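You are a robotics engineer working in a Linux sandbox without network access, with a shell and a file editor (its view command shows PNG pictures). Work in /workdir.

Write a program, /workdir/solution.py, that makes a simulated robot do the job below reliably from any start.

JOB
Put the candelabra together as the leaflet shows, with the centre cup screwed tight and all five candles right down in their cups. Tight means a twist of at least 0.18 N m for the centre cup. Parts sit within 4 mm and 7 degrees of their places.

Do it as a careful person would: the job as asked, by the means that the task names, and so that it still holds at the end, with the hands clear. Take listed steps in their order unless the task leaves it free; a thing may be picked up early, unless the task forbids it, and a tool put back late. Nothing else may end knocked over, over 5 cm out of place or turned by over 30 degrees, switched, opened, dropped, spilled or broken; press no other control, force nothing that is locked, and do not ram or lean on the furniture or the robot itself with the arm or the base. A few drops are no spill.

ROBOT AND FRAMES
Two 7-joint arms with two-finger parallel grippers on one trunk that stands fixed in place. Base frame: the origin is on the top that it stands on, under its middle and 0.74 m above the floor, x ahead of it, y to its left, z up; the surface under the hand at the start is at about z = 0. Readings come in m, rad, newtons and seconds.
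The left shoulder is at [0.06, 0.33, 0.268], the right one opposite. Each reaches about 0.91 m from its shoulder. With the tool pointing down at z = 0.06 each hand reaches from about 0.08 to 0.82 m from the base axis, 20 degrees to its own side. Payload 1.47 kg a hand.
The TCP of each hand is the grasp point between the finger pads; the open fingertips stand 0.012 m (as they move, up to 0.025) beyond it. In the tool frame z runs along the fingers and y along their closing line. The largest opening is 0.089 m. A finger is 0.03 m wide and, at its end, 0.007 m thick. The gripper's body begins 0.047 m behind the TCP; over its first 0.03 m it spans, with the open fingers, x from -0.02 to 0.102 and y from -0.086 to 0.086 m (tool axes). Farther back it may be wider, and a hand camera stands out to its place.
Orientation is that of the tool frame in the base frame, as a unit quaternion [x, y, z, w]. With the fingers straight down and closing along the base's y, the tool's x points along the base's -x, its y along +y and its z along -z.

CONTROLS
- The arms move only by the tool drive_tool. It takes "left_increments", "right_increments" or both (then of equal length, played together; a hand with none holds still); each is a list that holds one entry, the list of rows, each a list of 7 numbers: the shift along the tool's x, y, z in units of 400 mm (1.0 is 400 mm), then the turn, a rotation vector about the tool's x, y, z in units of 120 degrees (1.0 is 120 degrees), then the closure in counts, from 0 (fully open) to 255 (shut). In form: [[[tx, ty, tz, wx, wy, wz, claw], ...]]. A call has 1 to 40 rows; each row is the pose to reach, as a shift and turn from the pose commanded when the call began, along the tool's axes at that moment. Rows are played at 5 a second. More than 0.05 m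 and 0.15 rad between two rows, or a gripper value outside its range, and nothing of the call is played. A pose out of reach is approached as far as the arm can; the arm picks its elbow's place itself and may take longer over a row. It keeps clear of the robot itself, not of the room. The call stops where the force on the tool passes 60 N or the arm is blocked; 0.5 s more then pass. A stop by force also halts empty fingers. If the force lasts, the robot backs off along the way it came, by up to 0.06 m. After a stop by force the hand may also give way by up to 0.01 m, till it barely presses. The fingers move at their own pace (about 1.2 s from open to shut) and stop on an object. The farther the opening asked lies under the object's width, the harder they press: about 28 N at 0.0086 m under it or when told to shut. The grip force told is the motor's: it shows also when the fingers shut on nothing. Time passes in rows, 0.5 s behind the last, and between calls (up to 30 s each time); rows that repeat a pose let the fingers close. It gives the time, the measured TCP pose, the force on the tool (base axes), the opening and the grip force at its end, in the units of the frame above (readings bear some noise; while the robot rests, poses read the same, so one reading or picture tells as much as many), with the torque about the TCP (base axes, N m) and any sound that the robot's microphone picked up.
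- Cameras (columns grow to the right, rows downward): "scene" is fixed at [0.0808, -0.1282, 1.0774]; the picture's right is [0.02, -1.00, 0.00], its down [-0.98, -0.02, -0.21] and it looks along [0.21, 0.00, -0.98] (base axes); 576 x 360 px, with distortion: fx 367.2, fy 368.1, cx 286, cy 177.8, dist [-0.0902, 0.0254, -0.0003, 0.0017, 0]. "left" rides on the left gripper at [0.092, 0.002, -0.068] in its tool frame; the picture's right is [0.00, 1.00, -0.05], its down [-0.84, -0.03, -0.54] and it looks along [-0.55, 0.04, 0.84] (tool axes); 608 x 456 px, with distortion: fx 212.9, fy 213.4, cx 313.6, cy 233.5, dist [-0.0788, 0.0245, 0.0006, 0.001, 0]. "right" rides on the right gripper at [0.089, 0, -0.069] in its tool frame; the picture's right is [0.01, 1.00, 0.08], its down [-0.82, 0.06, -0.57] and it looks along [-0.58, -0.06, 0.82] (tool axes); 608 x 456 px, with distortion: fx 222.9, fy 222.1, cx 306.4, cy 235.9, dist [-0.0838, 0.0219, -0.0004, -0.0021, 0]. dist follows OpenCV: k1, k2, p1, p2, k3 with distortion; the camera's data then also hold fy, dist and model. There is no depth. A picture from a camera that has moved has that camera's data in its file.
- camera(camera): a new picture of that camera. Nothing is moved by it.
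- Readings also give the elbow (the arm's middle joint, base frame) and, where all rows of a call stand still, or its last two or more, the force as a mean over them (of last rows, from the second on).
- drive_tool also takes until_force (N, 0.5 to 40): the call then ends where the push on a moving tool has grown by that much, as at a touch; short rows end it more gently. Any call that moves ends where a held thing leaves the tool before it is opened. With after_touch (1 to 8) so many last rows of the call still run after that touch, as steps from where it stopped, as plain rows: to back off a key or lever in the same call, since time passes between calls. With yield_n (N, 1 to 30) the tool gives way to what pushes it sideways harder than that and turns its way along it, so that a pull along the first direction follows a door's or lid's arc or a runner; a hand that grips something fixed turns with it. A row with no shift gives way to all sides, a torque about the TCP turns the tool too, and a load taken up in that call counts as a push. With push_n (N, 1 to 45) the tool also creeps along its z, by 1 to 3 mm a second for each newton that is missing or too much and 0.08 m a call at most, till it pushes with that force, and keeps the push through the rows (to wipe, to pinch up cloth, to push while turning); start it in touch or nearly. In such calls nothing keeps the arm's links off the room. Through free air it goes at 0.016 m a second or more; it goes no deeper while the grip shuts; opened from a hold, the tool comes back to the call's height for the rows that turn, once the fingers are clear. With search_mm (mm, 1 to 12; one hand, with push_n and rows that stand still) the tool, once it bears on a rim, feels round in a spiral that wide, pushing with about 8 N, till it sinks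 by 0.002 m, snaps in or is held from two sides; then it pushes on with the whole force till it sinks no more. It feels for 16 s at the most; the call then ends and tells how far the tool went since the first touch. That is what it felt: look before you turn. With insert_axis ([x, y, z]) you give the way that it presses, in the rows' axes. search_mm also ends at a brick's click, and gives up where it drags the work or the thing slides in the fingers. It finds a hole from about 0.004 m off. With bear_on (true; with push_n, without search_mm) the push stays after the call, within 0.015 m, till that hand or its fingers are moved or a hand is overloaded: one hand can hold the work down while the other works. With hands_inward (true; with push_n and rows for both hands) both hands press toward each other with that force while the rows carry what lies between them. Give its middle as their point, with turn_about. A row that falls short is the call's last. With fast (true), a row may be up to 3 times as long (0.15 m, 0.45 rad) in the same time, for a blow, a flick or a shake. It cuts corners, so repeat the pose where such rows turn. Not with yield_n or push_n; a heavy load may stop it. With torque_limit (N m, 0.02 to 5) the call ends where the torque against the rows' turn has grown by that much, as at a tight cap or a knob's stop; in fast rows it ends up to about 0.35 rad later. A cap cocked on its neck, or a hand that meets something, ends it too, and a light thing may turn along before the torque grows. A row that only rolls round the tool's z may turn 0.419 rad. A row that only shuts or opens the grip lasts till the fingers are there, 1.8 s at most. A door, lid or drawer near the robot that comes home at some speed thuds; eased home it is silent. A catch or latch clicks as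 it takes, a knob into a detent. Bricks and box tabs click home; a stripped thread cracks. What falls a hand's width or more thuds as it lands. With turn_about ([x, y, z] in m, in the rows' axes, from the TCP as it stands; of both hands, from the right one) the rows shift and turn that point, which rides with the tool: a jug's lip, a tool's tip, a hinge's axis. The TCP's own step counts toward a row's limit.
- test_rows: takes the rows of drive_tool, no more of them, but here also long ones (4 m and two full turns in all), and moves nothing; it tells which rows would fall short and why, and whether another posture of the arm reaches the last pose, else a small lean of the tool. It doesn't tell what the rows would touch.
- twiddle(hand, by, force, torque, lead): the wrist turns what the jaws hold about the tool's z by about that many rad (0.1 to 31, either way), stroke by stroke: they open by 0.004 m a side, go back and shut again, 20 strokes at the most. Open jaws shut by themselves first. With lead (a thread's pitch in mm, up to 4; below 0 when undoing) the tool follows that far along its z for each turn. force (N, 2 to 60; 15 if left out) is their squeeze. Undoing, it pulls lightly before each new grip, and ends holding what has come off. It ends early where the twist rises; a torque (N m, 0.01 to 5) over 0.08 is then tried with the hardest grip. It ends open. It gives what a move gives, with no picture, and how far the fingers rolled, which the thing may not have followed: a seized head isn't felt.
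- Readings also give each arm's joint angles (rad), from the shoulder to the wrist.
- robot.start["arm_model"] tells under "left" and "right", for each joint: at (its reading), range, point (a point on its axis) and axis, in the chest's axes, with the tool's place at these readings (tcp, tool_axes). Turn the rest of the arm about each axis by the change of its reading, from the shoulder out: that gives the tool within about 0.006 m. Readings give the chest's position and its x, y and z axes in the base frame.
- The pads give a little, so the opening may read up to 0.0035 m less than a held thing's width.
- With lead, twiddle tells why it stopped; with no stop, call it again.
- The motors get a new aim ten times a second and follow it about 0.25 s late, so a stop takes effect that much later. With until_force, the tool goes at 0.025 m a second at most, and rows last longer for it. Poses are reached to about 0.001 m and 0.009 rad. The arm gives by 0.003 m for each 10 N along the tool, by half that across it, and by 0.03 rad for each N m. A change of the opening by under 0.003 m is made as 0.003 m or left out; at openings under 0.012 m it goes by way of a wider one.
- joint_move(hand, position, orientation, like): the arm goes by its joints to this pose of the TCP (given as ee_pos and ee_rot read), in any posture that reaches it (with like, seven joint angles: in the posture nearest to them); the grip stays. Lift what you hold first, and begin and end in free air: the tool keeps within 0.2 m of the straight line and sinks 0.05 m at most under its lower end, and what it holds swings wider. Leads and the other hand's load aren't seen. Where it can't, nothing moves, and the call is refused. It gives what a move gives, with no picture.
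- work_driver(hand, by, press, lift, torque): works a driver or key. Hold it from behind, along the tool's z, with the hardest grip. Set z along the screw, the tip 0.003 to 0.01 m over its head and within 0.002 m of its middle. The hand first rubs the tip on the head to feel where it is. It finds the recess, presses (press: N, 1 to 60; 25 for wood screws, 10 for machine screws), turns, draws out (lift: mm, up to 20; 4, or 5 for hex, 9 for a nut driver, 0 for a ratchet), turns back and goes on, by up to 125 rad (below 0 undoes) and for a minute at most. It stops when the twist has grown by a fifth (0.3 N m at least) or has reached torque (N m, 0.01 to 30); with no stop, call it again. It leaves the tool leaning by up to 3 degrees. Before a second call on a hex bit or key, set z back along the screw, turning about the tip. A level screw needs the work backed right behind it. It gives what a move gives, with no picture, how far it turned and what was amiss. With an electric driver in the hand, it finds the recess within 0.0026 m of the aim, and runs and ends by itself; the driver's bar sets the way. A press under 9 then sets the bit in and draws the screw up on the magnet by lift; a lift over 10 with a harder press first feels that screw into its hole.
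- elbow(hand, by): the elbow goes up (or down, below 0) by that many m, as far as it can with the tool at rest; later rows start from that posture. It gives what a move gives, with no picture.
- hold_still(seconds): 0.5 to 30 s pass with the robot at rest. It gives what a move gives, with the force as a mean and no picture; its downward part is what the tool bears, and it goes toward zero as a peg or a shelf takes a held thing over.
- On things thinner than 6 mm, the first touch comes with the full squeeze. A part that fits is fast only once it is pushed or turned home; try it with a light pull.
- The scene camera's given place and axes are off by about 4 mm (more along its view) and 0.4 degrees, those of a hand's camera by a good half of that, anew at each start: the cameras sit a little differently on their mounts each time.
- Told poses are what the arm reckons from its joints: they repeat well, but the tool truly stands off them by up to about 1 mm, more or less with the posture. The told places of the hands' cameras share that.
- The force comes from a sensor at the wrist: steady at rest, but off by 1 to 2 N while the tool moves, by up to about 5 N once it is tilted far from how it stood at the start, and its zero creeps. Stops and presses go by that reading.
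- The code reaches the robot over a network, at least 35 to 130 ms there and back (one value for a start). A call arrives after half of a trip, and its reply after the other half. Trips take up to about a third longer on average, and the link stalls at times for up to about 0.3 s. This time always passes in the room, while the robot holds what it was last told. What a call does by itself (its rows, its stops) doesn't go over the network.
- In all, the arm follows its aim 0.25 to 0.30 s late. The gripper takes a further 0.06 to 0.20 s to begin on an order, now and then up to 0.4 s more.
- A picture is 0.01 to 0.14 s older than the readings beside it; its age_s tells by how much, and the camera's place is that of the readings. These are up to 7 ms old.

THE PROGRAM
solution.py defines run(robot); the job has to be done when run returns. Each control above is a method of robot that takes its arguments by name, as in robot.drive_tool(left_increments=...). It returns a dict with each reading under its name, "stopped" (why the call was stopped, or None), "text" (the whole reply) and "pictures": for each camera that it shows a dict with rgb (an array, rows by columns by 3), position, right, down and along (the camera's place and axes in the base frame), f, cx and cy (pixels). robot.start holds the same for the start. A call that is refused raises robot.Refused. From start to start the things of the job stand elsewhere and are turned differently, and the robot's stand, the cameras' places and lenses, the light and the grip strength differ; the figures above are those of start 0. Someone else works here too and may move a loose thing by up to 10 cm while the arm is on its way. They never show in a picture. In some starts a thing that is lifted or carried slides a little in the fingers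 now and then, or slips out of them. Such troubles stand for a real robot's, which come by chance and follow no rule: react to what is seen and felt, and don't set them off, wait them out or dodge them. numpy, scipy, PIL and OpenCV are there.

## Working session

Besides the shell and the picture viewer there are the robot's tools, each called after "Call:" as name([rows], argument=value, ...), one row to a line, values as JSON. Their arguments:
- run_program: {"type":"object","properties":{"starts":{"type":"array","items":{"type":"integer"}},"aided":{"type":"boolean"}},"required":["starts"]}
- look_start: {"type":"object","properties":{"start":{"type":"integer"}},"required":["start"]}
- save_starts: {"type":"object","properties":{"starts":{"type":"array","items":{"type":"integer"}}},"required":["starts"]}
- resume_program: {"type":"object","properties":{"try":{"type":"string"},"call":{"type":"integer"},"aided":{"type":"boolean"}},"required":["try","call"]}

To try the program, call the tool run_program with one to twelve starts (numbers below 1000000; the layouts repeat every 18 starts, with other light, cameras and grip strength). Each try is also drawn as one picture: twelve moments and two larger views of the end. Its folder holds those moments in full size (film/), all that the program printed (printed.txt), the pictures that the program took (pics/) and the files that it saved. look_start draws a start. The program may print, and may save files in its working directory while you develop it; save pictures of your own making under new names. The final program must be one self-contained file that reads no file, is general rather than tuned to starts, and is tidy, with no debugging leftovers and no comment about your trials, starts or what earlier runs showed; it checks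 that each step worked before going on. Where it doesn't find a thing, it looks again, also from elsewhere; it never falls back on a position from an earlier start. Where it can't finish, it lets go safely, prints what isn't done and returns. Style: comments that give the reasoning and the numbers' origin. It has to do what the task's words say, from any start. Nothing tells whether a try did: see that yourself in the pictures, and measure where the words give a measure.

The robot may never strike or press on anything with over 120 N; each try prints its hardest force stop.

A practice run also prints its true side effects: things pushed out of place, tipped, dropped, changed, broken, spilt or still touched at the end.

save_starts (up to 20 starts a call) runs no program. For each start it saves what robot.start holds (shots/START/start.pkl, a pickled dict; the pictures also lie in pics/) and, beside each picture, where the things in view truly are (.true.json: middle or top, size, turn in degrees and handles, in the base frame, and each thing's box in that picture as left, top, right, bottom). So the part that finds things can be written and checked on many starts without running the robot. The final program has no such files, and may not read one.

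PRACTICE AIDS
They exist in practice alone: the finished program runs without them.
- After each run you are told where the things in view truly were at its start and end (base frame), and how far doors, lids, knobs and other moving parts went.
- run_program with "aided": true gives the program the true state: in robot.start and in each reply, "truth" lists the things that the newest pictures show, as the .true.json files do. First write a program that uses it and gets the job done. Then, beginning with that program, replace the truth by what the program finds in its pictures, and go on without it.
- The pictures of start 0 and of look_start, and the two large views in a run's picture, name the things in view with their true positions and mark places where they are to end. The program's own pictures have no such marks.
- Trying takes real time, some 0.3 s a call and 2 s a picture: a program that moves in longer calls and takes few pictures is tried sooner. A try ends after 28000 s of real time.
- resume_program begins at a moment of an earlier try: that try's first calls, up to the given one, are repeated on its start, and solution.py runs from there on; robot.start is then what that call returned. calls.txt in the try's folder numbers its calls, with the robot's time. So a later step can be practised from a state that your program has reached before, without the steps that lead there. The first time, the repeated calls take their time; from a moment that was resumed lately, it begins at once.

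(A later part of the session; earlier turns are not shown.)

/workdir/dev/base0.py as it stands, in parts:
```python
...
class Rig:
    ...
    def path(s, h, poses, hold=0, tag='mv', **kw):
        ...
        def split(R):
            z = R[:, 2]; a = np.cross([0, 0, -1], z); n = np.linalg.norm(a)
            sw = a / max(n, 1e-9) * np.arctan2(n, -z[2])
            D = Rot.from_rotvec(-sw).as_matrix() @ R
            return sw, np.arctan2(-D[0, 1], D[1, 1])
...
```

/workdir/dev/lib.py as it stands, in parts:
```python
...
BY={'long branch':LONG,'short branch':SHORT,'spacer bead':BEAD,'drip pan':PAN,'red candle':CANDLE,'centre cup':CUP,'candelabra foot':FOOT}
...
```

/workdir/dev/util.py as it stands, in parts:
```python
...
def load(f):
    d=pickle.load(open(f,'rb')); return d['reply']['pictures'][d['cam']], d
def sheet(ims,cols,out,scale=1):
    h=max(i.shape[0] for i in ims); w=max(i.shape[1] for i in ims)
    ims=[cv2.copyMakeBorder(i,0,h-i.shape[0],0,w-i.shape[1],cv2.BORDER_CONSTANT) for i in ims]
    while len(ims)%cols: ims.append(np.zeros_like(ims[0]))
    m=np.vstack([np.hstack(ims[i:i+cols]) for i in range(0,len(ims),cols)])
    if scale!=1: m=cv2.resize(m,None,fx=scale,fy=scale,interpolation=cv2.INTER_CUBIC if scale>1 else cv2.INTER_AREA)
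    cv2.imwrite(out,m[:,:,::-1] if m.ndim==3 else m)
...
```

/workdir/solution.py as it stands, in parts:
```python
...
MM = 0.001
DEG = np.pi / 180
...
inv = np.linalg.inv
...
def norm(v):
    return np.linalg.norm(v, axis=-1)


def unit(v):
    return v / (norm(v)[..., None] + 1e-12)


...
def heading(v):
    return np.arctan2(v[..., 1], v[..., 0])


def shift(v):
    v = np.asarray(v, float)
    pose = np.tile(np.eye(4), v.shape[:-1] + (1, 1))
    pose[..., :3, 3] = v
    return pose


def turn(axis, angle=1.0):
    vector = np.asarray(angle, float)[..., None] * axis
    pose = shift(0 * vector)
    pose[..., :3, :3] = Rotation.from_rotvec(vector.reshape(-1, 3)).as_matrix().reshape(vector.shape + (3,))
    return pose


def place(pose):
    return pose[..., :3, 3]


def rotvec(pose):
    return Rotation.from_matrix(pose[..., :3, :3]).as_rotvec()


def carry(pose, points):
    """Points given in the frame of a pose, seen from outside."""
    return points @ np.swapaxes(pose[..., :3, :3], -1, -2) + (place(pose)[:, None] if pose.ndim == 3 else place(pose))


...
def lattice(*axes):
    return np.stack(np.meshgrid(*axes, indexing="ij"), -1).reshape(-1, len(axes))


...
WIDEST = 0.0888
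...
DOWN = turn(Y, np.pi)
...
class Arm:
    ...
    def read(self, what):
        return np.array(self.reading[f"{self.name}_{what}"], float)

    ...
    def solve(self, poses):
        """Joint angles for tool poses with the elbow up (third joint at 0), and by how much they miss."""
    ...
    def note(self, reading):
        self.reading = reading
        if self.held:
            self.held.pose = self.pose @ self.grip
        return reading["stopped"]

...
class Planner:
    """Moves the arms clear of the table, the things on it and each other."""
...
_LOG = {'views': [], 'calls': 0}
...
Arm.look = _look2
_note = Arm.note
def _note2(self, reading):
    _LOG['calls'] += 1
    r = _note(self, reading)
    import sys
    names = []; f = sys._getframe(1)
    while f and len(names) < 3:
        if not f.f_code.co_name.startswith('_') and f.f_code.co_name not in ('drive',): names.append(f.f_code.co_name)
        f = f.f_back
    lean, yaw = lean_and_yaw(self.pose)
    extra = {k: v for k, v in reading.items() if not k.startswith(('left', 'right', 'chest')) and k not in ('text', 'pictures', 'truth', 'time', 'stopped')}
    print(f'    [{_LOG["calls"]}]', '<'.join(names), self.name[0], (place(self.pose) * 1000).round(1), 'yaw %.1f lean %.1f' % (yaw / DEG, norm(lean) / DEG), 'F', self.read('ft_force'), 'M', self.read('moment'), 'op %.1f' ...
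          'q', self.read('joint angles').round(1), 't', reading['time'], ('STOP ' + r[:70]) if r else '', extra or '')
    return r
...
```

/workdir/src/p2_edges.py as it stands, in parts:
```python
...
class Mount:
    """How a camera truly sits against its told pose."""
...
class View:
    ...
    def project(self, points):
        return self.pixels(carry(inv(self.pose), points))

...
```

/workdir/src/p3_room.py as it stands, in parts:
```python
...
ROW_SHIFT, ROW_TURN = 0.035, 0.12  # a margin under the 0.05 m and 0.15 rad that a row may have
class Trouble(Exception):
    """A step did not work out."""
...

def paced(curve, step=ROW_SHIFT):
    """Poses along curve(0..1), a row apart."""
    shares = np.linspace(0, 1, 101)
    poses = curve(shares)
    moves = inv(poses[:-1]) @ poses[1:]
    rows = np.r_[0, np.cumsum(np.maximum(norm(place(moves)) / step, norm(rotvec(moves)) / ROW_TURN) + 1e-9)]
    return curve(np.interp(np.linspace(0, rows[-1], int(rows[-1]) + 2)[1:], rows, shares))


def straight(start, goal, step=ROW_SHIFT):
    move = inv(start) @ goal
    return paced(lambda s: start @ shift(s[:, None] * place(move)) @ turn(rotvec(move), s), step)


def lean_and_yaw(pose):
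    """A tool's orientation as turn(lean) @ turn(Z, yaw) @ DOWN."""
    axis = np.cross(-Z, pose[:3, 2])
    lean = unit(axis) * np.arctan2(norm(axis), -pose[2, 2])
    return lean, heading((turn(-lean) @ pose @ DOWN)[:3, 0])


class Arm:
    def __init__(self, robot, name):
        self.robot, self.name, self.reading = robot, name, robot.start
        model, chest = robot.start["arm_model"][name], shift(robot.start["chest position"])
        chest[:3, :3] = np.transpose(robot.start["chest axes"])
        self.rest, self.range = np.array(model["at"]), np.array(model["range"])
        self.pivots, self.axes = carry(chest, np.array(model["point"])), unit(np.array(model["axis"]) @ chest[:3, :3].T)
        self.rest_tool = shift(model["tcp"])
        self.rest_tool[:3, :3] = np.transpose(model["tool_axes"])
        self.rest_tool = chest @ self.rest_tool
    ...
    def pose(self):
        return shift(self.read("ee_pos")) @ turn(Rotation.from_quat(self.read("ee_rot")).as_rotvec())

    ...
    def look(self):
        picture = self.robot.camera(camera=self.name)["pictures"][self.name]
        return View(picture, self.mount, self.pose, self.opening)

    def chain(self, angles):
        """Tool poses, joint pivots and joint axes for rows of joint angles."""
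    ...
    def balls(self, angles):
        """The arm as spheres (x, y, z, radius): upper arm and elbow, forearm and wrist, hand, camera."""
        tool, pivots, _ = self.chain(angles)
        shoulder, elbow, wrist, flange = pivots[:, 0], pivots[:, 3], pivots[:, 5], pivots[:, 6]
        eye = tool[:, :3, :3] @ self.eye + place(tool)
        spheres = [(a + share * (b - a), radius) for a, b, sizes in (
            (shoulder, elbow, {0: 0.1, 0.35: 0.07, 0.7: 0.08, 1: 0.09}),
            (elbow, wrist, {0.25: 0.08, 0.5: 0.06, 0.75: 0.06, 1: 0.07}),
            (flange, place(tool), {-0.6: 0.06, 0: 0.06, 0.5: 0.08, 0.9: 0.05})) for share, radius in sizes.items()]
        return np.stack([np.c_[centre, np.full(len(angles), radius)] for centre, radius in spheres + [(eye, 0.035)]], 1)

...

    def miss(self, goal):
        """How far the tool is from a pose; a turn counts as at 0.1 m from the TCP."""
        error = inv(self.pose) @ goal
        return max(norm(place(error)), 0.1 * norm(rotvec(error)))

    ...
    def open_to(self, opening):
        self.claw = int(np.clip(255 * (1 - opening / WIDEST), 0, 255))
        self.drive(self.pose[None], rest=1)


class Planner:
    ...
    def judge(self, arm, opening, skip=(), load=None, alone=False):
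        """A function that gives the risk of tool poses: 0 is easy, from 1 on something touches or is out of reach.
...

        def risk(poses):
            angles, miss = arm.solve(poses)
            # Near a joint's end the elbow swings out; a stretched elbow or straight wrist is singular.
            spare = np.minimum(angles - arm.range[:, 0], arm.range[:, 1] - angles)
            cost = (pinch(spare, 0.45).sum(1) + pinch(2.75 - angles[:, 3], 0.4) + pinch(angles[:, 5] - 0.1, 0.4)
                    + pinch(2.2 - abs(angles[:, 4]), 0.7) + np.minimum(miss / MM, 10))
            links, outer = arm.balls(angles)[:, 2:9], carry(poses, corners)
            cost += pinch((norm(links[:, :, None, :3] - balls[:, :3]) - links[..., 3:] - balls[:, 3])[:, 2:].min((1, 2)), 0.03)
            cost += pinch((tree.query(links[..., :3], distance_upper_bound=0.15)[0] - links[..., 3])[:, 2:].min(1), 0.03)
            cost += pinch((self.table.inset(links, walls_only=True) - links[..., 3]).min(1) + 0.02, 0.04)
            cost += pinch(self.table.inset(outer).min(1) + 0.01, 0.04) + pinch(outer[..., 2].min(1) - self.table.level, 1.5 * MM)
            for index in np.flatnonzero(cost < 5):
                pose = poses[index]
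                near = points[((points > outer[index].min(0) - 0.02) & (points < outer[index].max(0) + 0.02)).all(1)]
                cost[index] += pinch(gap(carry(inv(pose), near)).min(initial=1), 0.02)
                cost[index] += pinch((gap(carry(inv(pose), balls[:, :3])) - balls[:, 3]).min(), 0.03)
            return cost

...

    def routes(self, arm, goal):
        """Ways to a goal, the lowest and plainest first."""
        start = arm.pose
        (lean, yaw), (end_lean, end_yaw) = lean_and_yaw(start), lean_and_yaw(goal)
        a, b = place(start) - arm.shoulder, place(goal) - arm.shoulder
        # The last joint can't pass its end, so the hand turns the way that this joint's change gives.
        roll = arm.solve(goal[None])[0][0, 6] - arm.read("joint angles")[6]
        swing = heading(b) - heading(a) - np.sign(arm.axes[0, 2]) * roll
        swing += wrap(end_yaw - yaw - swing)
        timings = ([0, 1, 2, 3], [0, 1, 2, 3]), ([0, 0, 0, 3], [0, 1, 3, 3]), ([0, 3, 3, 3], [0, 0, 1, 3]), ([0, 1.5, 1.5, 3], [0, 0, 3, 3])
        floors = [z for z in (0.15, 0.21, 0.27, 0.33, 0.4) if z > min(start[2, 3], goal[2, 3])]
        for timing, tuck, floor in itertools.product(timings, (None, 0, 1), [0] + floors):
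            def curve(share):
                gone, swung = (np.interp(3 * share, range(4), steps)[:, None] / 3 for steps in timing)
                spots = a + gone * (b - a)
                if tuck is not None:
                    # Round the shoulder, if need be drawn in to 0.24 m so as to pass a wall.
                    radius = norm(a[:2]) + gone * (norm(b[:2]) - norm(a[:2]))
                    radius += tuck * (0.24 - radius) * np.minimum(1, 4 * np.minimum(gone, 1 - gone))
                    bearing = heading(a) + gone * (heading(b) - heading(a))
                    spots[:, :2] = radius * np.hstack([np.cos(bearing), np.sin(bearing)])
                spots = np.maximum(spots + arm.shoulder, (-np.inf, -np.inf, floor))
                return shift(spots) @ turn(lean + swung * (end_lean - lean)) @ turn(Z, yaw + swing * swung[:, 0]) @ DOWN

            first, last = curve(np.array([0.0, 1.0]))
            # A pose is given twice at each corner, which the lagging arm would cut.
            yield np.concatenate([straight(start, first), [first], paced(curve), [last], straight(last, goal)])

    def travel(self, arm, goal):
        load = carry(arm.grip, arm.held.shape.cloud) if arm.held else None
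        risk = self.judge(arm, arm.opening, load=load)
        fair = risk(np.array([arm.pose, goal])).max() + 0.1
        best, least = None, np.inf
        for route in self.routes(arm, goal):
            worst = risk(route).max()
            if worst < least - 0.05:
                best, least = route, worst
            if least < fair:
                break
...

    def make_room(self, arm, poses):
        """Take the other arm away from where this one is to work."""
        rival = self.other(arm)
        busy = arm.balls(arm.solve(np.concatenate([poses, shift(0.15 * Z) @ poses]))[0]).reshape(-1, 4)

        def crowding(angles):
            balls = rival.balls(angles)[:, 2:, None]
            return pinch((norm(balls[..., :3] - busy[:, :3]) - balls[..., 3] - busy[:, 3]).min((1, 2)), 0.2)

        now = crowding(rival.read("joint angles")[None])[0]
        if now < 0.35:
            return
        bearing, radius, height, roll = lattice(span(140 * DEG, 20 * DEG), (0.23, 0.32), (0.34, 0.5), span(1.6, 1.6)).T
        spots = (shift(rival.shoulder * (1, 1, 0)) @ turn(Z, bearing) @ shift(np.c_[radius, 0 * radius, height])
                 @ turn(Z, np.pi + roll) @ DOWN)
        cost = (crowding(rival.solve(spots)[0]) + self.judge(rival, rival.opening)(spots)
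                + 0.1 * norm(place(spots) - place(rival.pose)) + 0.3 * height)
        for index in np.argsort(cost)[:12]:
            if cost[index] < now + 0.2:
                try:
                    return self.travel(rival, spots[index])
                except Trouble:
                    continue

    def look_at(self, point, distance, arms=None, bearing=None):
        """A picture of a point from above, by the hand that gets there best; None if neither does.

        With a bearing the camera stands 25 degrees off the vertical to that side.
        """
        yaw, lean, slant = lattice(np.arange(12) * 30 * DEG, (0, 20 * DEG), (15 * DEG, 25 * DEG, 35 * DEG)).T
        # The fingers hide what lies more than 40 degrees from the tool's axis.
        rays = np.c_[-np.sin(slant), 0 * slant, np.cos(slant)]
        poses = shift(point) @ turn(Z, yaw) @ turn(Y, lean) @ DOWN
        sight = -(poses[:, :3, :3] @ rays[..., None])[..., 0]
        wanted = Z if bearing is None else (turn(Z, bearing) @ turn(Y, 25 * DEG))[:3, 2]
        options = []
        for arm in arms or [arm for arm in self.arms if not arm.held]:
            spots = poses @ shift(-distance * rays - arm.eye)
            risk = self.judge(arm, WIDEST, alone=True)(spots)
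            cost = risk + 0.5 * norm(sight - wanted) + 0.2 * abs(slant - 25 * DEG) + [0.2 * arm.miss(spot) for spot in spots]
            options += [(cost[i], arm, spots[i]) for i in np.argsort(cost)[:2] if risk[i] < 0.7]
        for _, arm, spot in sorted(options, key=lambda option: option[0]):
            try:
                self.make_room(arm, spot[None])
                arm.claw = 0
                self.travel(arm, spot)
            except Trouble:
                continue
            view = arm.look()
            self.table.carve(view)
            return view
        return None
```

View /workdir/runs/009_start0/film.png

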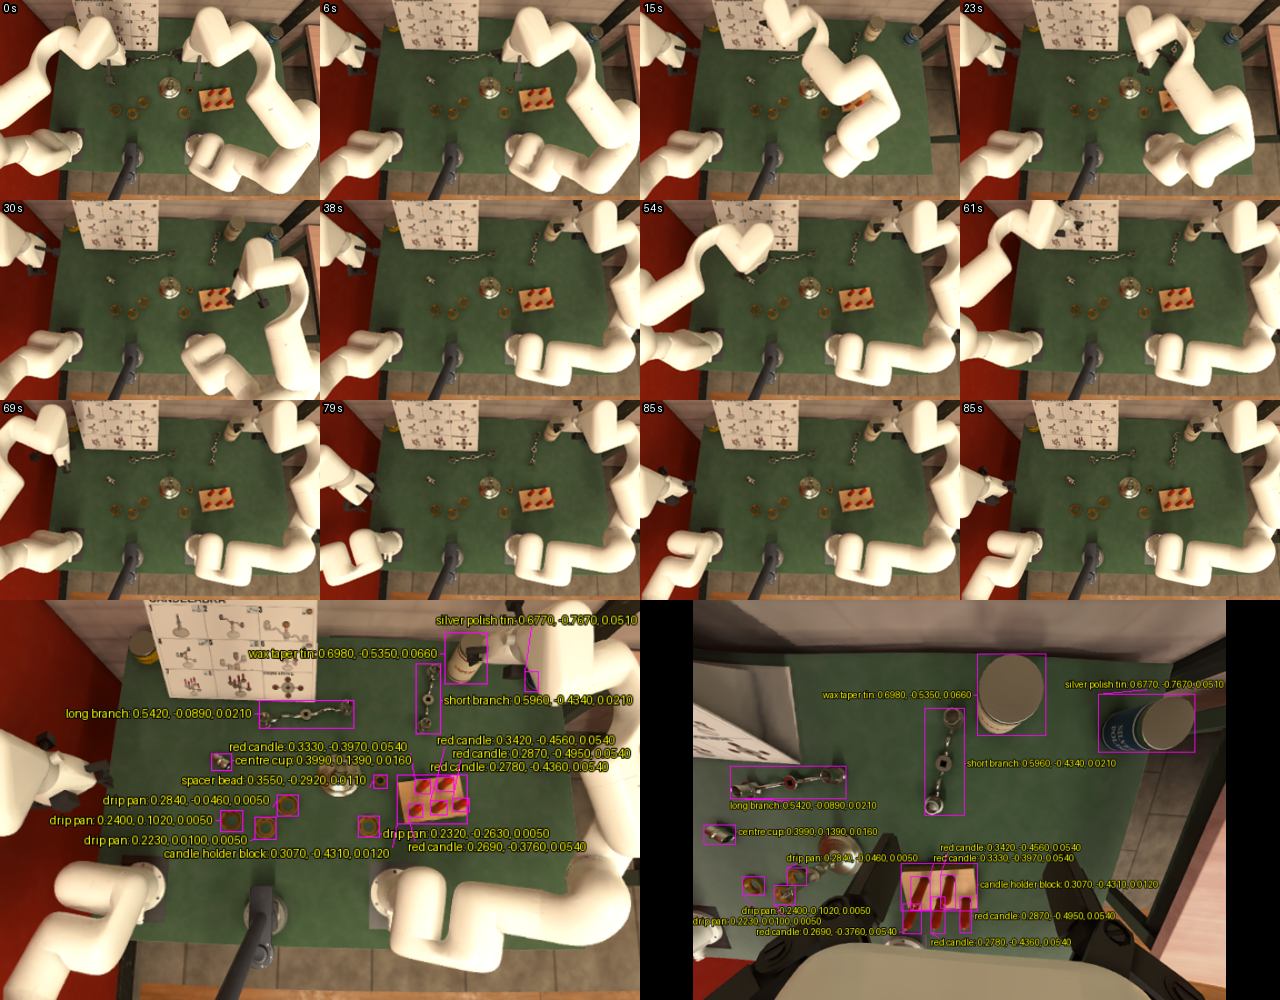

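```bash
cd /workdir; grep -l -i -E "leant|blocked" runs/*/printed.txt; grep -h -i -E "blocked" runs/00[3-7]*/printed.txt | cut -c1-400 | head; head -30 runs/009_start0/printed.txt | cut -c1-220; ls runs/009_start0/pics | head -12
```

```text
runs/003_start0/printed.txt
runs/009_start0/printed.txt
move right [ 0.37  -0.183  0.2  ] err [ 1.6 45.9  3.3] [ 0.24 -0.41 -0.49] F [-0.1, 0.1, -0.5] M [-0.01, -0.02, 0.0] open 0.0888 0.1 t 48.1 stopped in row 3 (right hand): the arm was blocked (forearm on something outside); the commanded pose is now the measured one []
  [1] look 0 left
  [2] look 1 right
    [3] travel<make_room<look_at l [379.6 330.4 339.9] yaw 88.2 lean 0.3 F [-0.3  0.1 -0.1] M [-0.01 -0.05  0.01] op 88.8 q [ 0.2 -0.5 -0.1  2.2 -0.1  1.5 -1.5] t 5.9  
    [4] travel<look_at<run r [379.5 -75.1 304.8] yaw -89.9 lean 20.1 F [ 0.8 -0.3 -1.5] M [0.12 0.11 0.03] op 88.8 q [ 0.9 -0.4 -0.3  2.3  0.2  1.1 -1. ] t 10.4  
  [5] look 2 right
survey [ 0.38 -0.05  0.  ] True 0.7216351559999999
    [6] travel<look_at<run r [554.8 -49.7 304.3] yaw -179.9 lean 19.6 F [-0.2 -0.1 -1.1] M [ 0.01 -0.08  0.  ] op 88.8 q [ 0.7  0.1 -0.1  1.8 -0.2  1.   0.7] t 15.1  
  [7] look 3 right
survey [ 0.58 -0.05  0.  ] True 0.15899122200000004
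    [8] travel<look_at<run r [ 580.2 -254.9  304.6] yaw 89.9 lean 19.9 F [-0.6  0.8  0.1] M [-0.11 -0.08  0.05] op 88.8 q [ 0.7  0.2 -0.4  1.6 -0.2  1.4  1.8] t 19.9  
  [9] look 4 right
survey [ 0.58 -0.28  0.  ] True 0.1610536549999999
    [10] travel<look_at<run r [ 392.5 -258.2  303.9] yaw 60.2 lean 20.0 F [-0.3  0.7  0.4] M [-0.08 -0.05  0.04] op 88.8 q [ 0.7 -0.3 -0.3  2.1 -0.3  1.6  2.6] t 23.0  
  [11] look 5 right
survey [ 0.38 -0.28  0.  ] True 0.150988817
    [12] travel<look_at<run r [ 180.5 -184.2  306.3] yaw 89.9 lean 19.7 F [-0.3  0.5  0.2] M [-0.07 -0.03  0.03] op 88.8 q [ 1.  -0.8  0.   2.4 -0.1  1.8  2.6] t 26.3  
  [13] look 6 right
survey [ 0.18 -0.28  0.  ] True 0.14688443500000004
    [14] travel<look_at<run r [ 261.7 -452.1  305.1] yaw 30.0 lean 20.0 F [-0.4  0.7  0.2] M [-0.11 -0.07  0.06] op 88.8 q [ 0.5 -0.8 -0.5  2.3 -0.5  1.9  2.8] t 30.0  
  [15] look 7 right
survey [ 0.18 -0.5   0.  ] True 0.16178388199999993
    [16] travel<look_at<run r [ 380.4 -474.4  305.4] yaw 89.7 lean 20.1 F [-0.7  0.6  0. ] M [-0.1  -0.09  0.04] op 88.8 q [ 0.9 -0.8 -0.8  2.3 -0.9  1.6  1.9] t 33.7  
  [17] look 8 right
survey [ 0.38 -0.5   0.  ] True 0.15192000800000027
    [18] travel<look_at<run r [ 554.4 -499.8  305.7] yaw -179.8 lean 20.0 F [ 0.  -0.1 -1.2] M [ 0.01 -0.05  0.  ] op 88.8 q [ 1.4 -1.1 -1.2  1.9 -1.1  1.4  0.4] t 38.5  
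  [19] look 9 right
survey [ 0.58 -0.5   0.  ] True 0.15353188799999984
    [20] travel<look_at<run l [263.6  48.1 301.5] yaw -29.9 lean 20.1 F [-0.2  0.   0. ] M [ 0.   -0.04  0.  ] op 88.8 q [ 0.7 -0.2  0.1  2.   0.1  1.7 -2.8] t 45.2  
  [21] look 10 left
survey [0.18 0.1  0.  ] True 0.7079523830000003
000_left.json
000_left.png
000_right.json
000_right.png
000_scene.json
000_scene.png
001_left.json
001_left.png
002_right.json
002_right.png
006_right.json
006_right.png
```

```bash
cd /workdir; cat > /tmp/exp.py <<'E'

def run(robot):
    p = Planner(robot)
    arm = p.arms[1]
    goal = shift([0.3,-0.62,0.2])@turn(Z,1.2)@DOWN
    q = arm.solve(goal[None])[0][0]; print(arm.read('joint angles'), q)
    _LOG['q']=(arm.read('joint angles'), q)
    r = robot.joint_move(hand=arm.name, position=place(goal).tolist(), orientation=Rotation.from_matrix(goal[:3,:3]).as_quat().tolist(), like=q.tolist())
    arm.note(r); print(r['text'])
E
cat src/p1* src/p2* src/p3* /tmp/exp.py dev/log.py > solution.py
```

```text
(no output)
```

Call:
run_program(starts=[0], aided=true)

```text
start 0: the program ran to its end; ended at 5 s after 3 calls; force stops 0; side effects: none; picture: runs/010_start0/film.png
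truly, at the start (base frame, m): long branch middle [0.542, -0.089, 0.021], turned -79.0 degrees; spacer bead middle [0.355, -0.292, 0.011], turned 14.0 degrees; short branch middle [0.596, -0.434, 0.021], turned 168.0 degrees; drip pan middle [0.24, 0.102, 0.005], turned -178.0 degrees; drip pan middle [0.284, -0.046, 0.005], turned 91.0 degrees; drip pan middle [0.232, -0.263, 0.005], turned 28.0 degrees; drip pan middle [0.223, 0.01, 0.005], turned 157.0 degrees; red candle middle [0.269, -0.376, 0.054], turned -132.0 degrees; red candle middle [0.278, -0.436, 0.054], turned -47.0 degrees; red candle middle [0.287, -0.495, 0.054], turned -4.0 degrees; red candle middle [0.333, -0.397, 0.054], turned -71.0 degrees; red candle middle [0.342, -0.456, 0.054], turned -164.0 degrees; centre cup middle [0.399, 0.139, 0.016], turned -124.0 degrees; candelabra foot middle [0.37, -0.183, 0.08], turned -91.0 degrees; leaflet middle [0.684, 0.095, 0.132], turned -91.0 degrees; candle holder block middle [0.307, -0.431, 0.012], turned -81.0 degrees
truly, at the end (base frame, m): long branch middle [0.542, -0.089, 0.021], turned -79.0 degrees; spacer bead middle [0.355, -0.292, 0.011], turned 14.0 degrees; short branch middle [0.596, -0.434, 0.021], turned 168.0 degrees; drip pan middle [0.24, 0.102, 0.005], turned -178.0 degrees; drip pan middle [0.284, -0.046, 0.005], turned 91.0 degrees; drip pan middle [0.232, -0.263, 0.005], turned 28.0 degrees; drip pan middle [0.223, 0.01, 0.005], turned 157.0 degrees; red candle middle [0.269, -0.376, 0.054], turned -132.0 degrees; red candle middle [0.278, -0.436, 0.054], turned -47.0 degrees; red candle middle [0.287, -0.495, 0.054], turned -4.0 degrees; red candle middle [0.333, -0.397, 0.054], turned -71.0 degrees; red candle middle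 [0.342, -0.456, 0.054], turned -164.0 degrees; centre cup middle [0.399, 0.139, 0.016], turned -124.0 degrees; candle holder block middle [0.307, -0.431, 0.012], turned -81.0 degrees; leaflet middle [0.684, 0.095, 0.132], turned -91.0 degrees; candelabra foot middle [0.37, -0.183, 0.08], turned -91.0 degrees
  [1] look 0 left
  [2] look 1 right
[ 1.11 -0.64 -0.62  2.14 -0.35  1.55 -2.54] [-0.88 -0.28  0.    2.41  0.    1.01  1.06]
    [3] run<run<<module> r [ 299.9 -620.   199.5] yaw 68.5 lean 0.0 F [ 0.2 -0.1 -0.2] M [0.01 0.04 0.  ] op 88.8 q [-0.9 -0.3 -0.   2.4 -0.   1.   1.1] t 5.4  
time: 5.4
left_ee_pos: [0.3884, 0.0508, 0.2955]
left_ee_rot: [-0.001, 1.0, 0.0, 0.0]
left_ft_force: [0.0, 0.1, 0.0]
left_moment: [-0.02, -0.01, 0.0]
left_opening: 0.0888
left_finger_force: 0.1
left_joint angles: [0.592, -0.162, 0.103, 2.021, 0.017, 1.283, -2.45]
left_elbow: [0.0599, 0.323, 0.566]
right_ee_pos: [0.2999, -0.62, 0.1995]
right_ee_rot: [-0.563, 0.827, 0.0, 0.0]
right_ft_force: [0.2, -0.1, -0.2]
right_moment: [0.01, 0.04, 0.0]
right_opening: 0.0888
right_finger_force: 0.0
right_joint angles: [-0.853, -0.279, -0.024, 2.414, -0.009, 1.007, 1.073]
right_elbow: [0.0391, -0.3081, 0.5639]
chest position: [0.0001, -0.0001, 0.2681]
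chest axes: [[1.0, 0.0, 0.0], [0.0, 1.0, 0.0], [0.0, 0.0, 1.0]]
cpu 0 calls 3 views 2
```

```bash
cd /workdir; ls runs/010_start0/film; cat >> dev/lib.py <<'E'
class FakeRobot:
    def __init__(s,start): s.start=start
    def camera(s,camera): return s.start
def start_of(i): return pickle.load(open(f'/workdir/shots/{i}/start.pkl','rb'))
SH={s.name:s for s in BY.values()}
def run_views(d,shared=True):
    L=pickle.load(open(d+'/log.pkl','rb')); fs=[f for f in sorted(glob.glob(d+'/pics/*.png'),key=lambda f:int(os.path.basename(f).split('_')[0])) if '/000_' not in f and 'scene' not in f]
    fs=fs[-len(L['views']):]
    assert len(fs)==len(L['views']),(len(fs),len(L['views']))
    M={'left':Mount(),'right':Mount()}; V=[]
    for k,(f,e) in enumerate(zip(fs,L['views'])):
        m=M[e['cam']]
        if not shared: m=Mount(); m.error=e['mount']
        v=View(dict(e['pic'],rgb=cv2.imread(f)[:,:,::-1]),m,e['tool'],e['opening']); v.truth=e['truth']; v.cam=e['cam']; v.entry=e; v.index=k; V.append(v)
    return V,M,L
E
cat > /tmp/a.py <<'E'
exec(open('dev/lib.py').read())
st=start_of(0); arm=Arm(FakeRobot(st),'right'); L=pickle.load(open('runs/010_start0/log.pkl','rb')); a,b=L['q']
Q=a+np.linspace(0,1,40)[:,None]*(b-a); B=arm.balls(Q); v=View(st['pictures']['scene'],Mount())
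ims=[]
for f in sorted(glob.glob('runs/010_start0/film/*'))[:12]:
    im=np.ascontiguousarray(cv2.resize(cv2.imread(f),(576,360))[:,:,::-1])
    for k,c in ((3,(255,0,0)),(8,(0,0,255)),(12,(0,255,255))):
        cv2.polylines(im,[v.project(B[:,k,:3]).astype(np.int32)],False,c,1)
    ims.append(im)
sheet(ims,3,'view/a.png')
arm=Arm(FakeRobot(st),'left'); print(arm.balls(np.array([[ 1.1,-1.2,-0.6,2.4,-0.3,1.9,-1.2]])))
E
python3 /tmp/a.py
```

```text
00_0s.png
01_0s.png
02_0s.png
03_5s.png
04_5s.png
05_5s.png
06_5s.png
07_5s.png
08_5s.png
09_5s.png
10_5s.png
11_5s.png
[[[ 0.06  0.33  0.27  0.1 ]
  [ 0.03  0.41  0.32  0.07]
  [-0.    0.5   0.37  0.08]
  [-0.03  0.57  0.41  0.09]
  [ 0.04  0.53  0.45  0.08]
  [ 0.1   0.49  0.49  0.06]
  [ 0.17  0.45  0.53  0.06]
  [ 0.24  0.4   0.56  0.07]
  [ 0.29  0.35  0.55  0.06]
  [ 0.27  0.34  0.47  0.06]
  [ 0.25  0.33  0.39  0.08]
  [ 0.24  0.32  0.34  0.05]
  [ 0.22  0.24  0.41  0.04]]]
```

View /workdir/view/a.png

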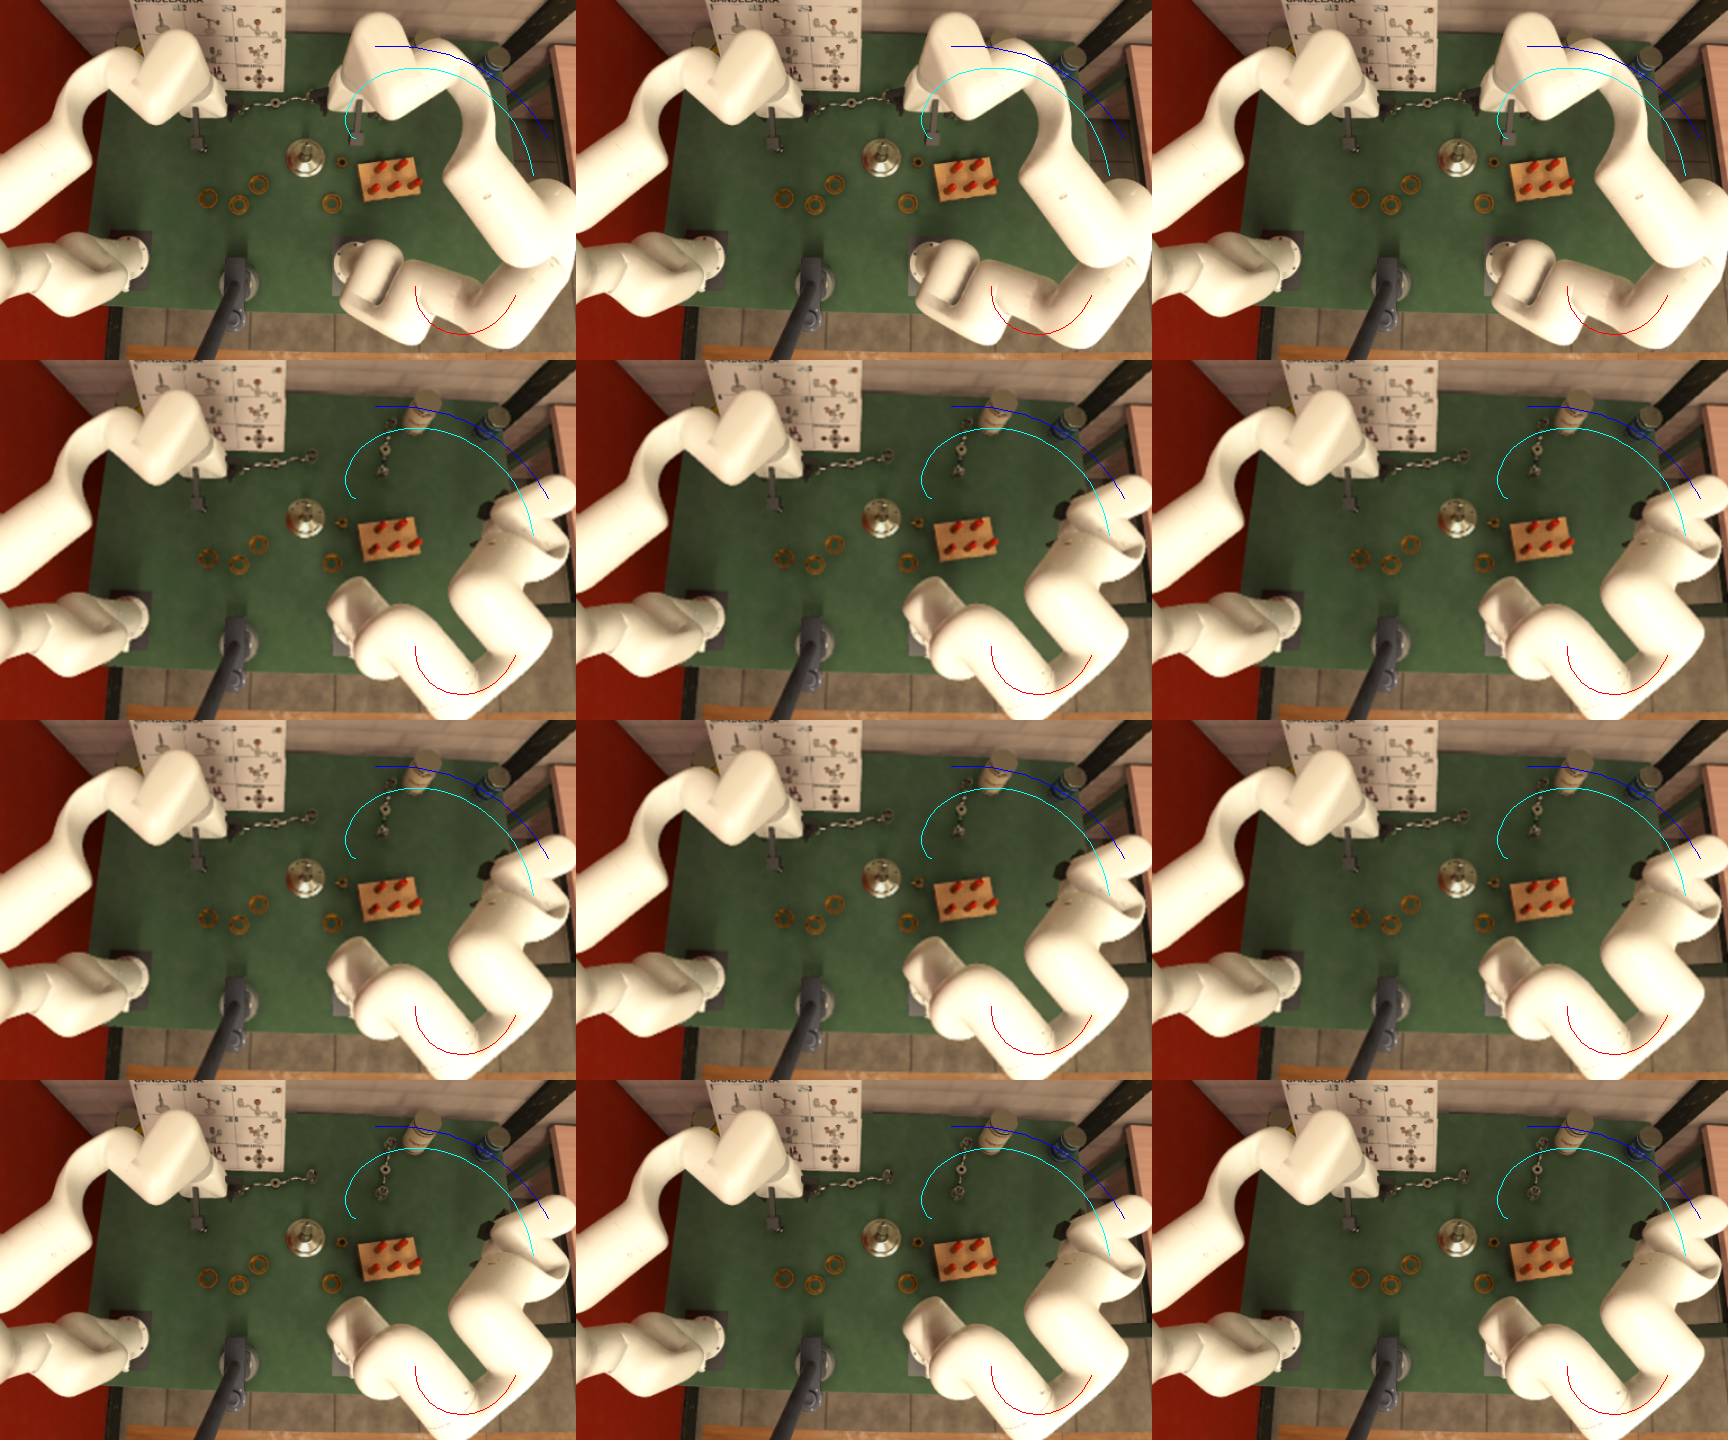

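```bash
cd /workdir; python3 - <<'E'
s=open('/workdir/src/p3_room.py').read()
a=s.index('def paced('); b=s.index('class Arm:')
s=s[:a]+'''def straight(start, goal, step):
    """Poses a row apart, from start (left out) to goal."""
    move = inv(start) @ goal
    rows = int(max(norm(place(move)) / step, norm(rotvec(move)) / ROW_TURN)) + 1
    shares = np.arange(1, rows + 1) / rows
    return start @ shift(shares[:, None] * place(move)) @ turn(rotvec(move), shares)


'''+s[b:]
a=s.index('    def routes('); b=s.index('    def make_room')
s=s[:a]+'''    def routes(self, arm, goal):
        """Ways to a goal as lists of joint angles, the plainest and lowest first."""
        ends = np.array([arm.pose, goal])
        now, end = arm.read("joint angles"), arm.solve(ends)[0][1]
        floors = [0] + [z for z in (0.17, 0.23, 0.29, 0.35, 0.42) if z > ends[:, 2, 3].min()]
        # A detour rolls the hand at one spot of the way only, drawn in toward the shoulder and away from walls.
        for detour, floor in itertools.product([None, *lattice((0.5, 0, 1), (0, 0.1, 0.2))], floors):
            lifts = (floor - ends[:, 2, 3]).clip(0, None)
            corners, miss = arm.solve(shift(lifts[:, None] * Z) @ ends)
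            a, b = np.where(lifts[:, None] > 0, corners, [now, end])
            route = [now, a, b, end]
            if detour is not None:
                spot = arm.chain((a + detour[0] * (b - a))[None])[0]
                via, miss = arm.solve(shift(detour[1] * unit((arm.shoulder - place(spot)) * (1, 1, 0))) @ spot)
                route[2:2] = np.r_[via[0, :6], a[6]], np.r_[via[0, :6], b[6]]
            if miss.max() < MM:
                yield route

    def travel(self, arm, goal):
        """Long moves go by the joints: along rows the arm would swing its elbow out as the hand turns."""
        load = carry(arm.grip, arm.held.shape.cloud) if arm.held else None
        risk = self.judge(arm, arm.opening, load=load)
        best, least = None, 1
        for route in self.routes(arm, goal):
            angles = np.concatenate([route[:1]] + [legs(a, b, 0.06) for a, b in zip(route, route[1:])])
            risks = risk(arm.chain(angles)[0], angles)
            worst = risks.max() - max(risks[0], risks[-1])
            if worst < least - 0.05:
                best, least = route, worst
            if least < 0.1:
                break
        if best is None:
            raise Trouble(f"no free way for the {arm.name} hand")
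        for angles in np.concatenate([legs(a, b, 1.0) for a, b in zip(best, best[1:])])[:-1]:
            arm.swing(arm.chain(angles[None])[0][0], angles)
        arm.swing(goal, best[-1])

'''+s[b:]
s=s.replace('''class Arm:
''','''def legs(a, b, step):
    """Joint angles from a (left out) to b; the last joint has a short lever and may go thrice as far."""
    return np.linspace(a, b, int(np.ceil((abs(b - a) / (1, 1, 1, 1, 1, 1, 3)).max() / step)) + 1)[1:]


class Arm:
''')
s=s.replace('''        def risk(poses):
            angles, miss = arm.solve(poses)
''','''        def risk(poses, angles=None):
            angles, miss = arm.solve(poses) if angles is None else (angles, 0)
''')
s=s.replace('''    def miss(self, goal):''','''    def swing(self, goal, angles):
        try:
            stopped = self.note(self.robot.joint_move(
                hand=self.name, position=place(goal).tolist(), like=angles.tolist(),
                orientation=Rotation.from_matrix(goal[:3, :3]).as_quat().tolist()))
        except self.robot.Refused as refusal:
            stopped = str(refusal)
        if stopped:
            raise Trouble(f"the {self.name} arm did not get there: {stopped}")

    def miss(self, goal):''')
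s=s.replace("{0: 0.1, 0.35: 0.07, 0.7: 0.08, 1: 0.09}","{0: 0.11, 0.35: 0.08, 0.7: 0.09, 1: 0.11}")
s=s.replace('''                arm.claw = 0
                self.travel(arm, spot)
''','''                self.travel(arm, spot)
                if arm.claw:
                    arm.open_to(WIDEST)
''')
open('/workdir/src/p3_room.py','w').write(s)
s=open('/workdir/dev/log.py').read()
s=s.replace("_note = Arm.note",'''def lean_and_yaw(pose):
    axis = np.cross(-Z, pose[:3, 2])
    lean = unit(axis) * np.arctan2(norm(axis), -pose[2, 2])
    return lean, heading((turn(-lean) @ pose @ DOWN)[:3, 0])
_note = Arm.note''').replace("('drive',)","('drive', 'swing', 'run', '<module>')")
open('/workdir/dev/log.py','w').write(s)
E
cat > /tmp/exp.py <<'E'

def run(robot):
    p = Planner(robot)
    L, R = p.arms
    def jm(arm, goal): arm.swing(goal, arm.solve(goal[None])[0][0])
    def aim(arm, pt, d, yaw, lean, slant=25):
        T = shift(pt) @ turn(Z, yaw*DEG) @ turn(Y, lean*DEG) @ DOWN
        return T @ shift(-d*np.array([-np.sin(slant*DEG),0,np.cos(slant*DEG)]) - arm.eye)
    # hand geometry: left looks at right hand from the side
    c = np.array([0.33,-0.08,0.30])
    jm(L, aim(L, c+[0,0,0.09], 0.33, -90, -65)); 
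    for yaw in (0, 90, 180, 270-20):
        jm(R, shift(c) @ turn(Z, yaw*DEG) @ DOWN); L.look(); _LOG['views'][-1]['other'] = (R.pose, R.opening)
        if yaw == 90:
            for o in (0.066, 0.045, 0.03):
                R.open_to(o); L.look(); _LOG['views'][-1]['other'] = (R.pose, R.opening)
    # servo tests
    rng = np.random.default_rng(0)
    for k in range(5):
        g = shift([0.4,0.33,0.2]+rng.uniform(-.05,.05,3)) @ turn(Z, rng.uniform(2,4)) @ DOWN
        def err(tag): print('ERR', tag, (place(L.pose)-place(g))*1000, rotvec(L.pose@inv(g))/DEG)
        jm(L, g); err('jm')
        for i in range(3): L.move(g, rest=1); err('re')
        g = shift(rng.uniform(-.001,.001,3)) @ g
        for i in range(3): L.move(g, rest=1); err('small')
        g = shift(-0.01*Z) @ g; L.move(g, 0.003, until_force=3); err('down10')
        g = shift(-0.04*Z) @ g; L.move(g, 0.004, until_force=3); err('down40')
        L.note(robot.hold_still(seconds=1)); err('hold')
    jm(R, shift([0.26,-0.25,0.4]) @ turn(Z, 2.0) @ DOWN)
    jm(L, shift([0.3,0.2,0.35]) @ turn(Z, -2.0) @ DOWN)
    jm(L, aim(L, [0.198,-0.054,0.08], 0.13, -90, -35)); L.look()
E
cat src/p1* src/p2* src/p3* /tmp/exp.py dev/log.py > solution.py
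```

```text
(no output)
```

Call:
run_program(starts=[5], aided=true)

```text
start 5: the program ran to its end; ended at 99 s after 71 calls; force stops 0; side effects: none; picture: runs/011_start5/film.png
truly, at the start (base frame, m): long branch middle [0.599, 0.157, 0.015], turned 44.0 degrees; spacer bead middle [0.385, 0.225, 0.005], turned 91.0 degrees; short branch middle [0.403, -0.141, 0.015], turned 67.0 degrees; drip pan middle [0.204, 0.233, -0.001], turned -156.0 degrees; drip pan middle [0.433, 0.049, -0.001], turned 130.0 degrees; drip pan middle [0.474, 0.256, -0.001], turned -135.0 degrees; drip pan middle [0.455, 0.165, -0.001], turned 88.0 degrees; red candle middle [0.198, -0.054, 0.048], turned -37.0 degrees; red candle middle [0.161, -0.101, 0.048], turned -159.0 degrees; red candle middle [0.123, -0.148, 0.048], turned -179.0 degrees; red candle middle [0.226, -0.115, 0.048], turned 140.0 degrees; red candle middle [0.189, -0.162, 0.048], turned 6.0 degrees; centre cup middle [0.319, -0.063, 0.017], turned -112.0 degrees; candelabra foot middle [0.325, 0.072, 0.074], turned -91.0 degrees; candle holder block middle [0.184, -0.12, 0.006], turned -128.0 degrees; leaflet middle [0.725, 0.056, 0.126], turned -135.0 degrees
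truly, at the end (base frame, m): long branch middle [0.599, 0.157, 0.015], turned 44.0 degrees; spacer bead middle [0.385, 0.225, 0.005], turned 91.0 degrees; short branch middle [0.403, -0.141, 0.015], turned 67.0 degrees; drip pan middle [0.204, 0.233, -0.001], turned -156.0 degrees; drip pan middle [0.433, 0.049, -0.001], turned 130.0 degrees; drip pan middle [0.474, 0.256, -0.001], turned -135.0 degrees; drip pan middle [0.455, 0.165, -0.001], turned 88.0 degrees; red candle middle [0.198, -0.054, 0.048], turned -37.0 degrees; red candle middle [0.161, -0.101, 0.048], turned -159.0 degrees; red candle middle [0.123, -0.148, 0.048], turned -179.0 degrees; red candle middle [0.226, -0.115, 0.048], turned 140.0 degrees; red candle middle [0.189, -0.162, 0.048], turned 6.0 degrees; centre cup middle [0.319, -0.063, 0.017], turned -112.0 degrees; candle holder block middle [0.184, -0.12, 0.006], turned -128.0 degrees; candelabra foot middle [0.325, 0.072, 0.074], turned -91.0 degrees; wax taper tin middle [0.261, -0.414, 0.06], turned -110.0 degrees
2] [-0.12  0.22 -0.18]
    [58] jm l [418.5 345.  218.8] yaw 159.0 lean 0.1 F [0.6 0.4 0.4] M [-0.06  0.09  0.01] op 88.8 q [-0.  -0.4 -0.   2.4 -0.   1.1 -0.4] t 79.3  
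ERR jm [-0.05 -0.05 -0.04] [-0.11  0.02 -0.14]
    [59] move l [418.5 345.  219. ] yaw 159.1 lean 0.1 F [0.  0.5 0.3] M [-0.07  0.    0.  ] op 88.8 q [-0.  -0.4 -0.   2.4 -0.   1.1 -0.4] t 80.2  
ERR re [-0.05 -0.05  0.16] [-0.11  0.02 -0.02]
    [60] move l [418.5 344.8 218.9] yaw 159.0 lean 0.4 F [0.  0.5 0.3] M [-0.07  0.    0.  ] op 88.8 q [-0.  -0.4 -0.   2.4 -0.   1.1 -0.4] t 81.2  
ERR re [-0.05 -0.25  0.06] [ 0.36  0.05 -0.14]
    [61] move l [418.5 345.  218.9] yaw 159.7 lean 0.1 F [-0.4  0.2  0.6] M [-0.02 -0.06  0.01] op 88.8 q [-0.  -0.4 -0.   2.4 -0.   1.1 -0.4] t 82.2  
ERR re [-0.05 -0.05  0.06] [-0.11  0.02  0.56]
    [62] move l [418.5 346.5 219. ] yaw 158.9 lean 0.1 F [-0.2  0.2  0.3] M [-0.02 -0.04  0.01] op 88.8 q [-0.  -0.4 -0.   2.4 -0.   1.1 -0.4] t 83.2  
ERR small [0.68 1.01 0.1 ] [-0.11  0.02 -0.25]
    [63] move l [417.5 345.4 218.9] yaw 158.9 lean 0.1 F [-0.3  0.2  0. ] M [-0.02 -0.05  0.  ] op 88.8 q [-0.  -0.4 -0.   2.4 -0.   1.1 -0.4] t 84.1  
ERR small [-0.32 -0.09  0.  ] [-0.11  0.02 -0.25]
    [64] move l [417.5 345.3 218.9] yaw 159.4 lean 0.4 F [0.1 0.4 0.2] M [-0.05  0.    0.  ] op 88.8 q [-0.  -0.4 -0.   2.4 -0.   1.1 -0.4] t 85.1  
ERR small [-0.32 -0.19  0.  ] [0.36 0.05 0.22]
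    [65] move l [417.8 344.9 208.4] yaw 159.4 lean 0.2 F [-0.4  0.3  0.2] M [-0.05 -0.06  0.  ] op 88.8 q [-0.  -0.4 -0.   2.5 -0.   1.  -0.4] t 86.5  
ERR down10 [-0.02 -0.59 -0.5 ] [-0.13 -0.09  0.22]
    [66] move l [417.9 345.7 168.8] yaw 158.9 lean 0.2 F [-0.1  0.2  0.1] M [-0.03 -0.02 -0.01] op 88.8 q [-0.  -0.3 -0.   2.5 -0.   0.9 -0.4] t 89.1  
ERR down40 [ 0.08  0.21 -0.1 ] [-0.13 -0.09 -0.25]
    [67]  l [417.9 345.7 169. ] yaw 158.9 lean 0.2 F [ 0.1 -0.1  0.3] M [0.02 0.01 0.  ] op 88.8 q [-0.  -0.3 -0.   2.5 -0.   0.9 -0.4] t 90.6  
ERR hold [0.08 0.21 0.1 ] [-0.13 -0.09 -0.25]
    [68] jm r [ 259.7 -250.2  399.8] yaw 114.7 lean 0.3 F [-0.1  0.2  0. ] M [-0.03 -0.02 -0.01] op 30.0 q [ 0.4 -0.8  0.   2.2  0.   1.8  1.5] t 93.6  
    [69] jm l [299.4 199.9 350.4] yaw -114.7 lean 0.2 F [-0.1  0.1 -0.1] M [-0.01 -0.04  0.01] op 88.8 q [ 0.5 -0.7  0.   2.3  0.   1.6  1.6] t 96.7  
    [70] jm l [197.4 -50.1 142. ] yaw -90.2 lean 35.3 F [-0.1  0.1  0.5] M [ 0.03 -0.03  0.01] op 88.8 q [ 1.3 -0.3  0.   2.8  1.3  0.2  1.7] t 99.0  
  [71] look 9 left
cpu 1 calls 71 views 10
```

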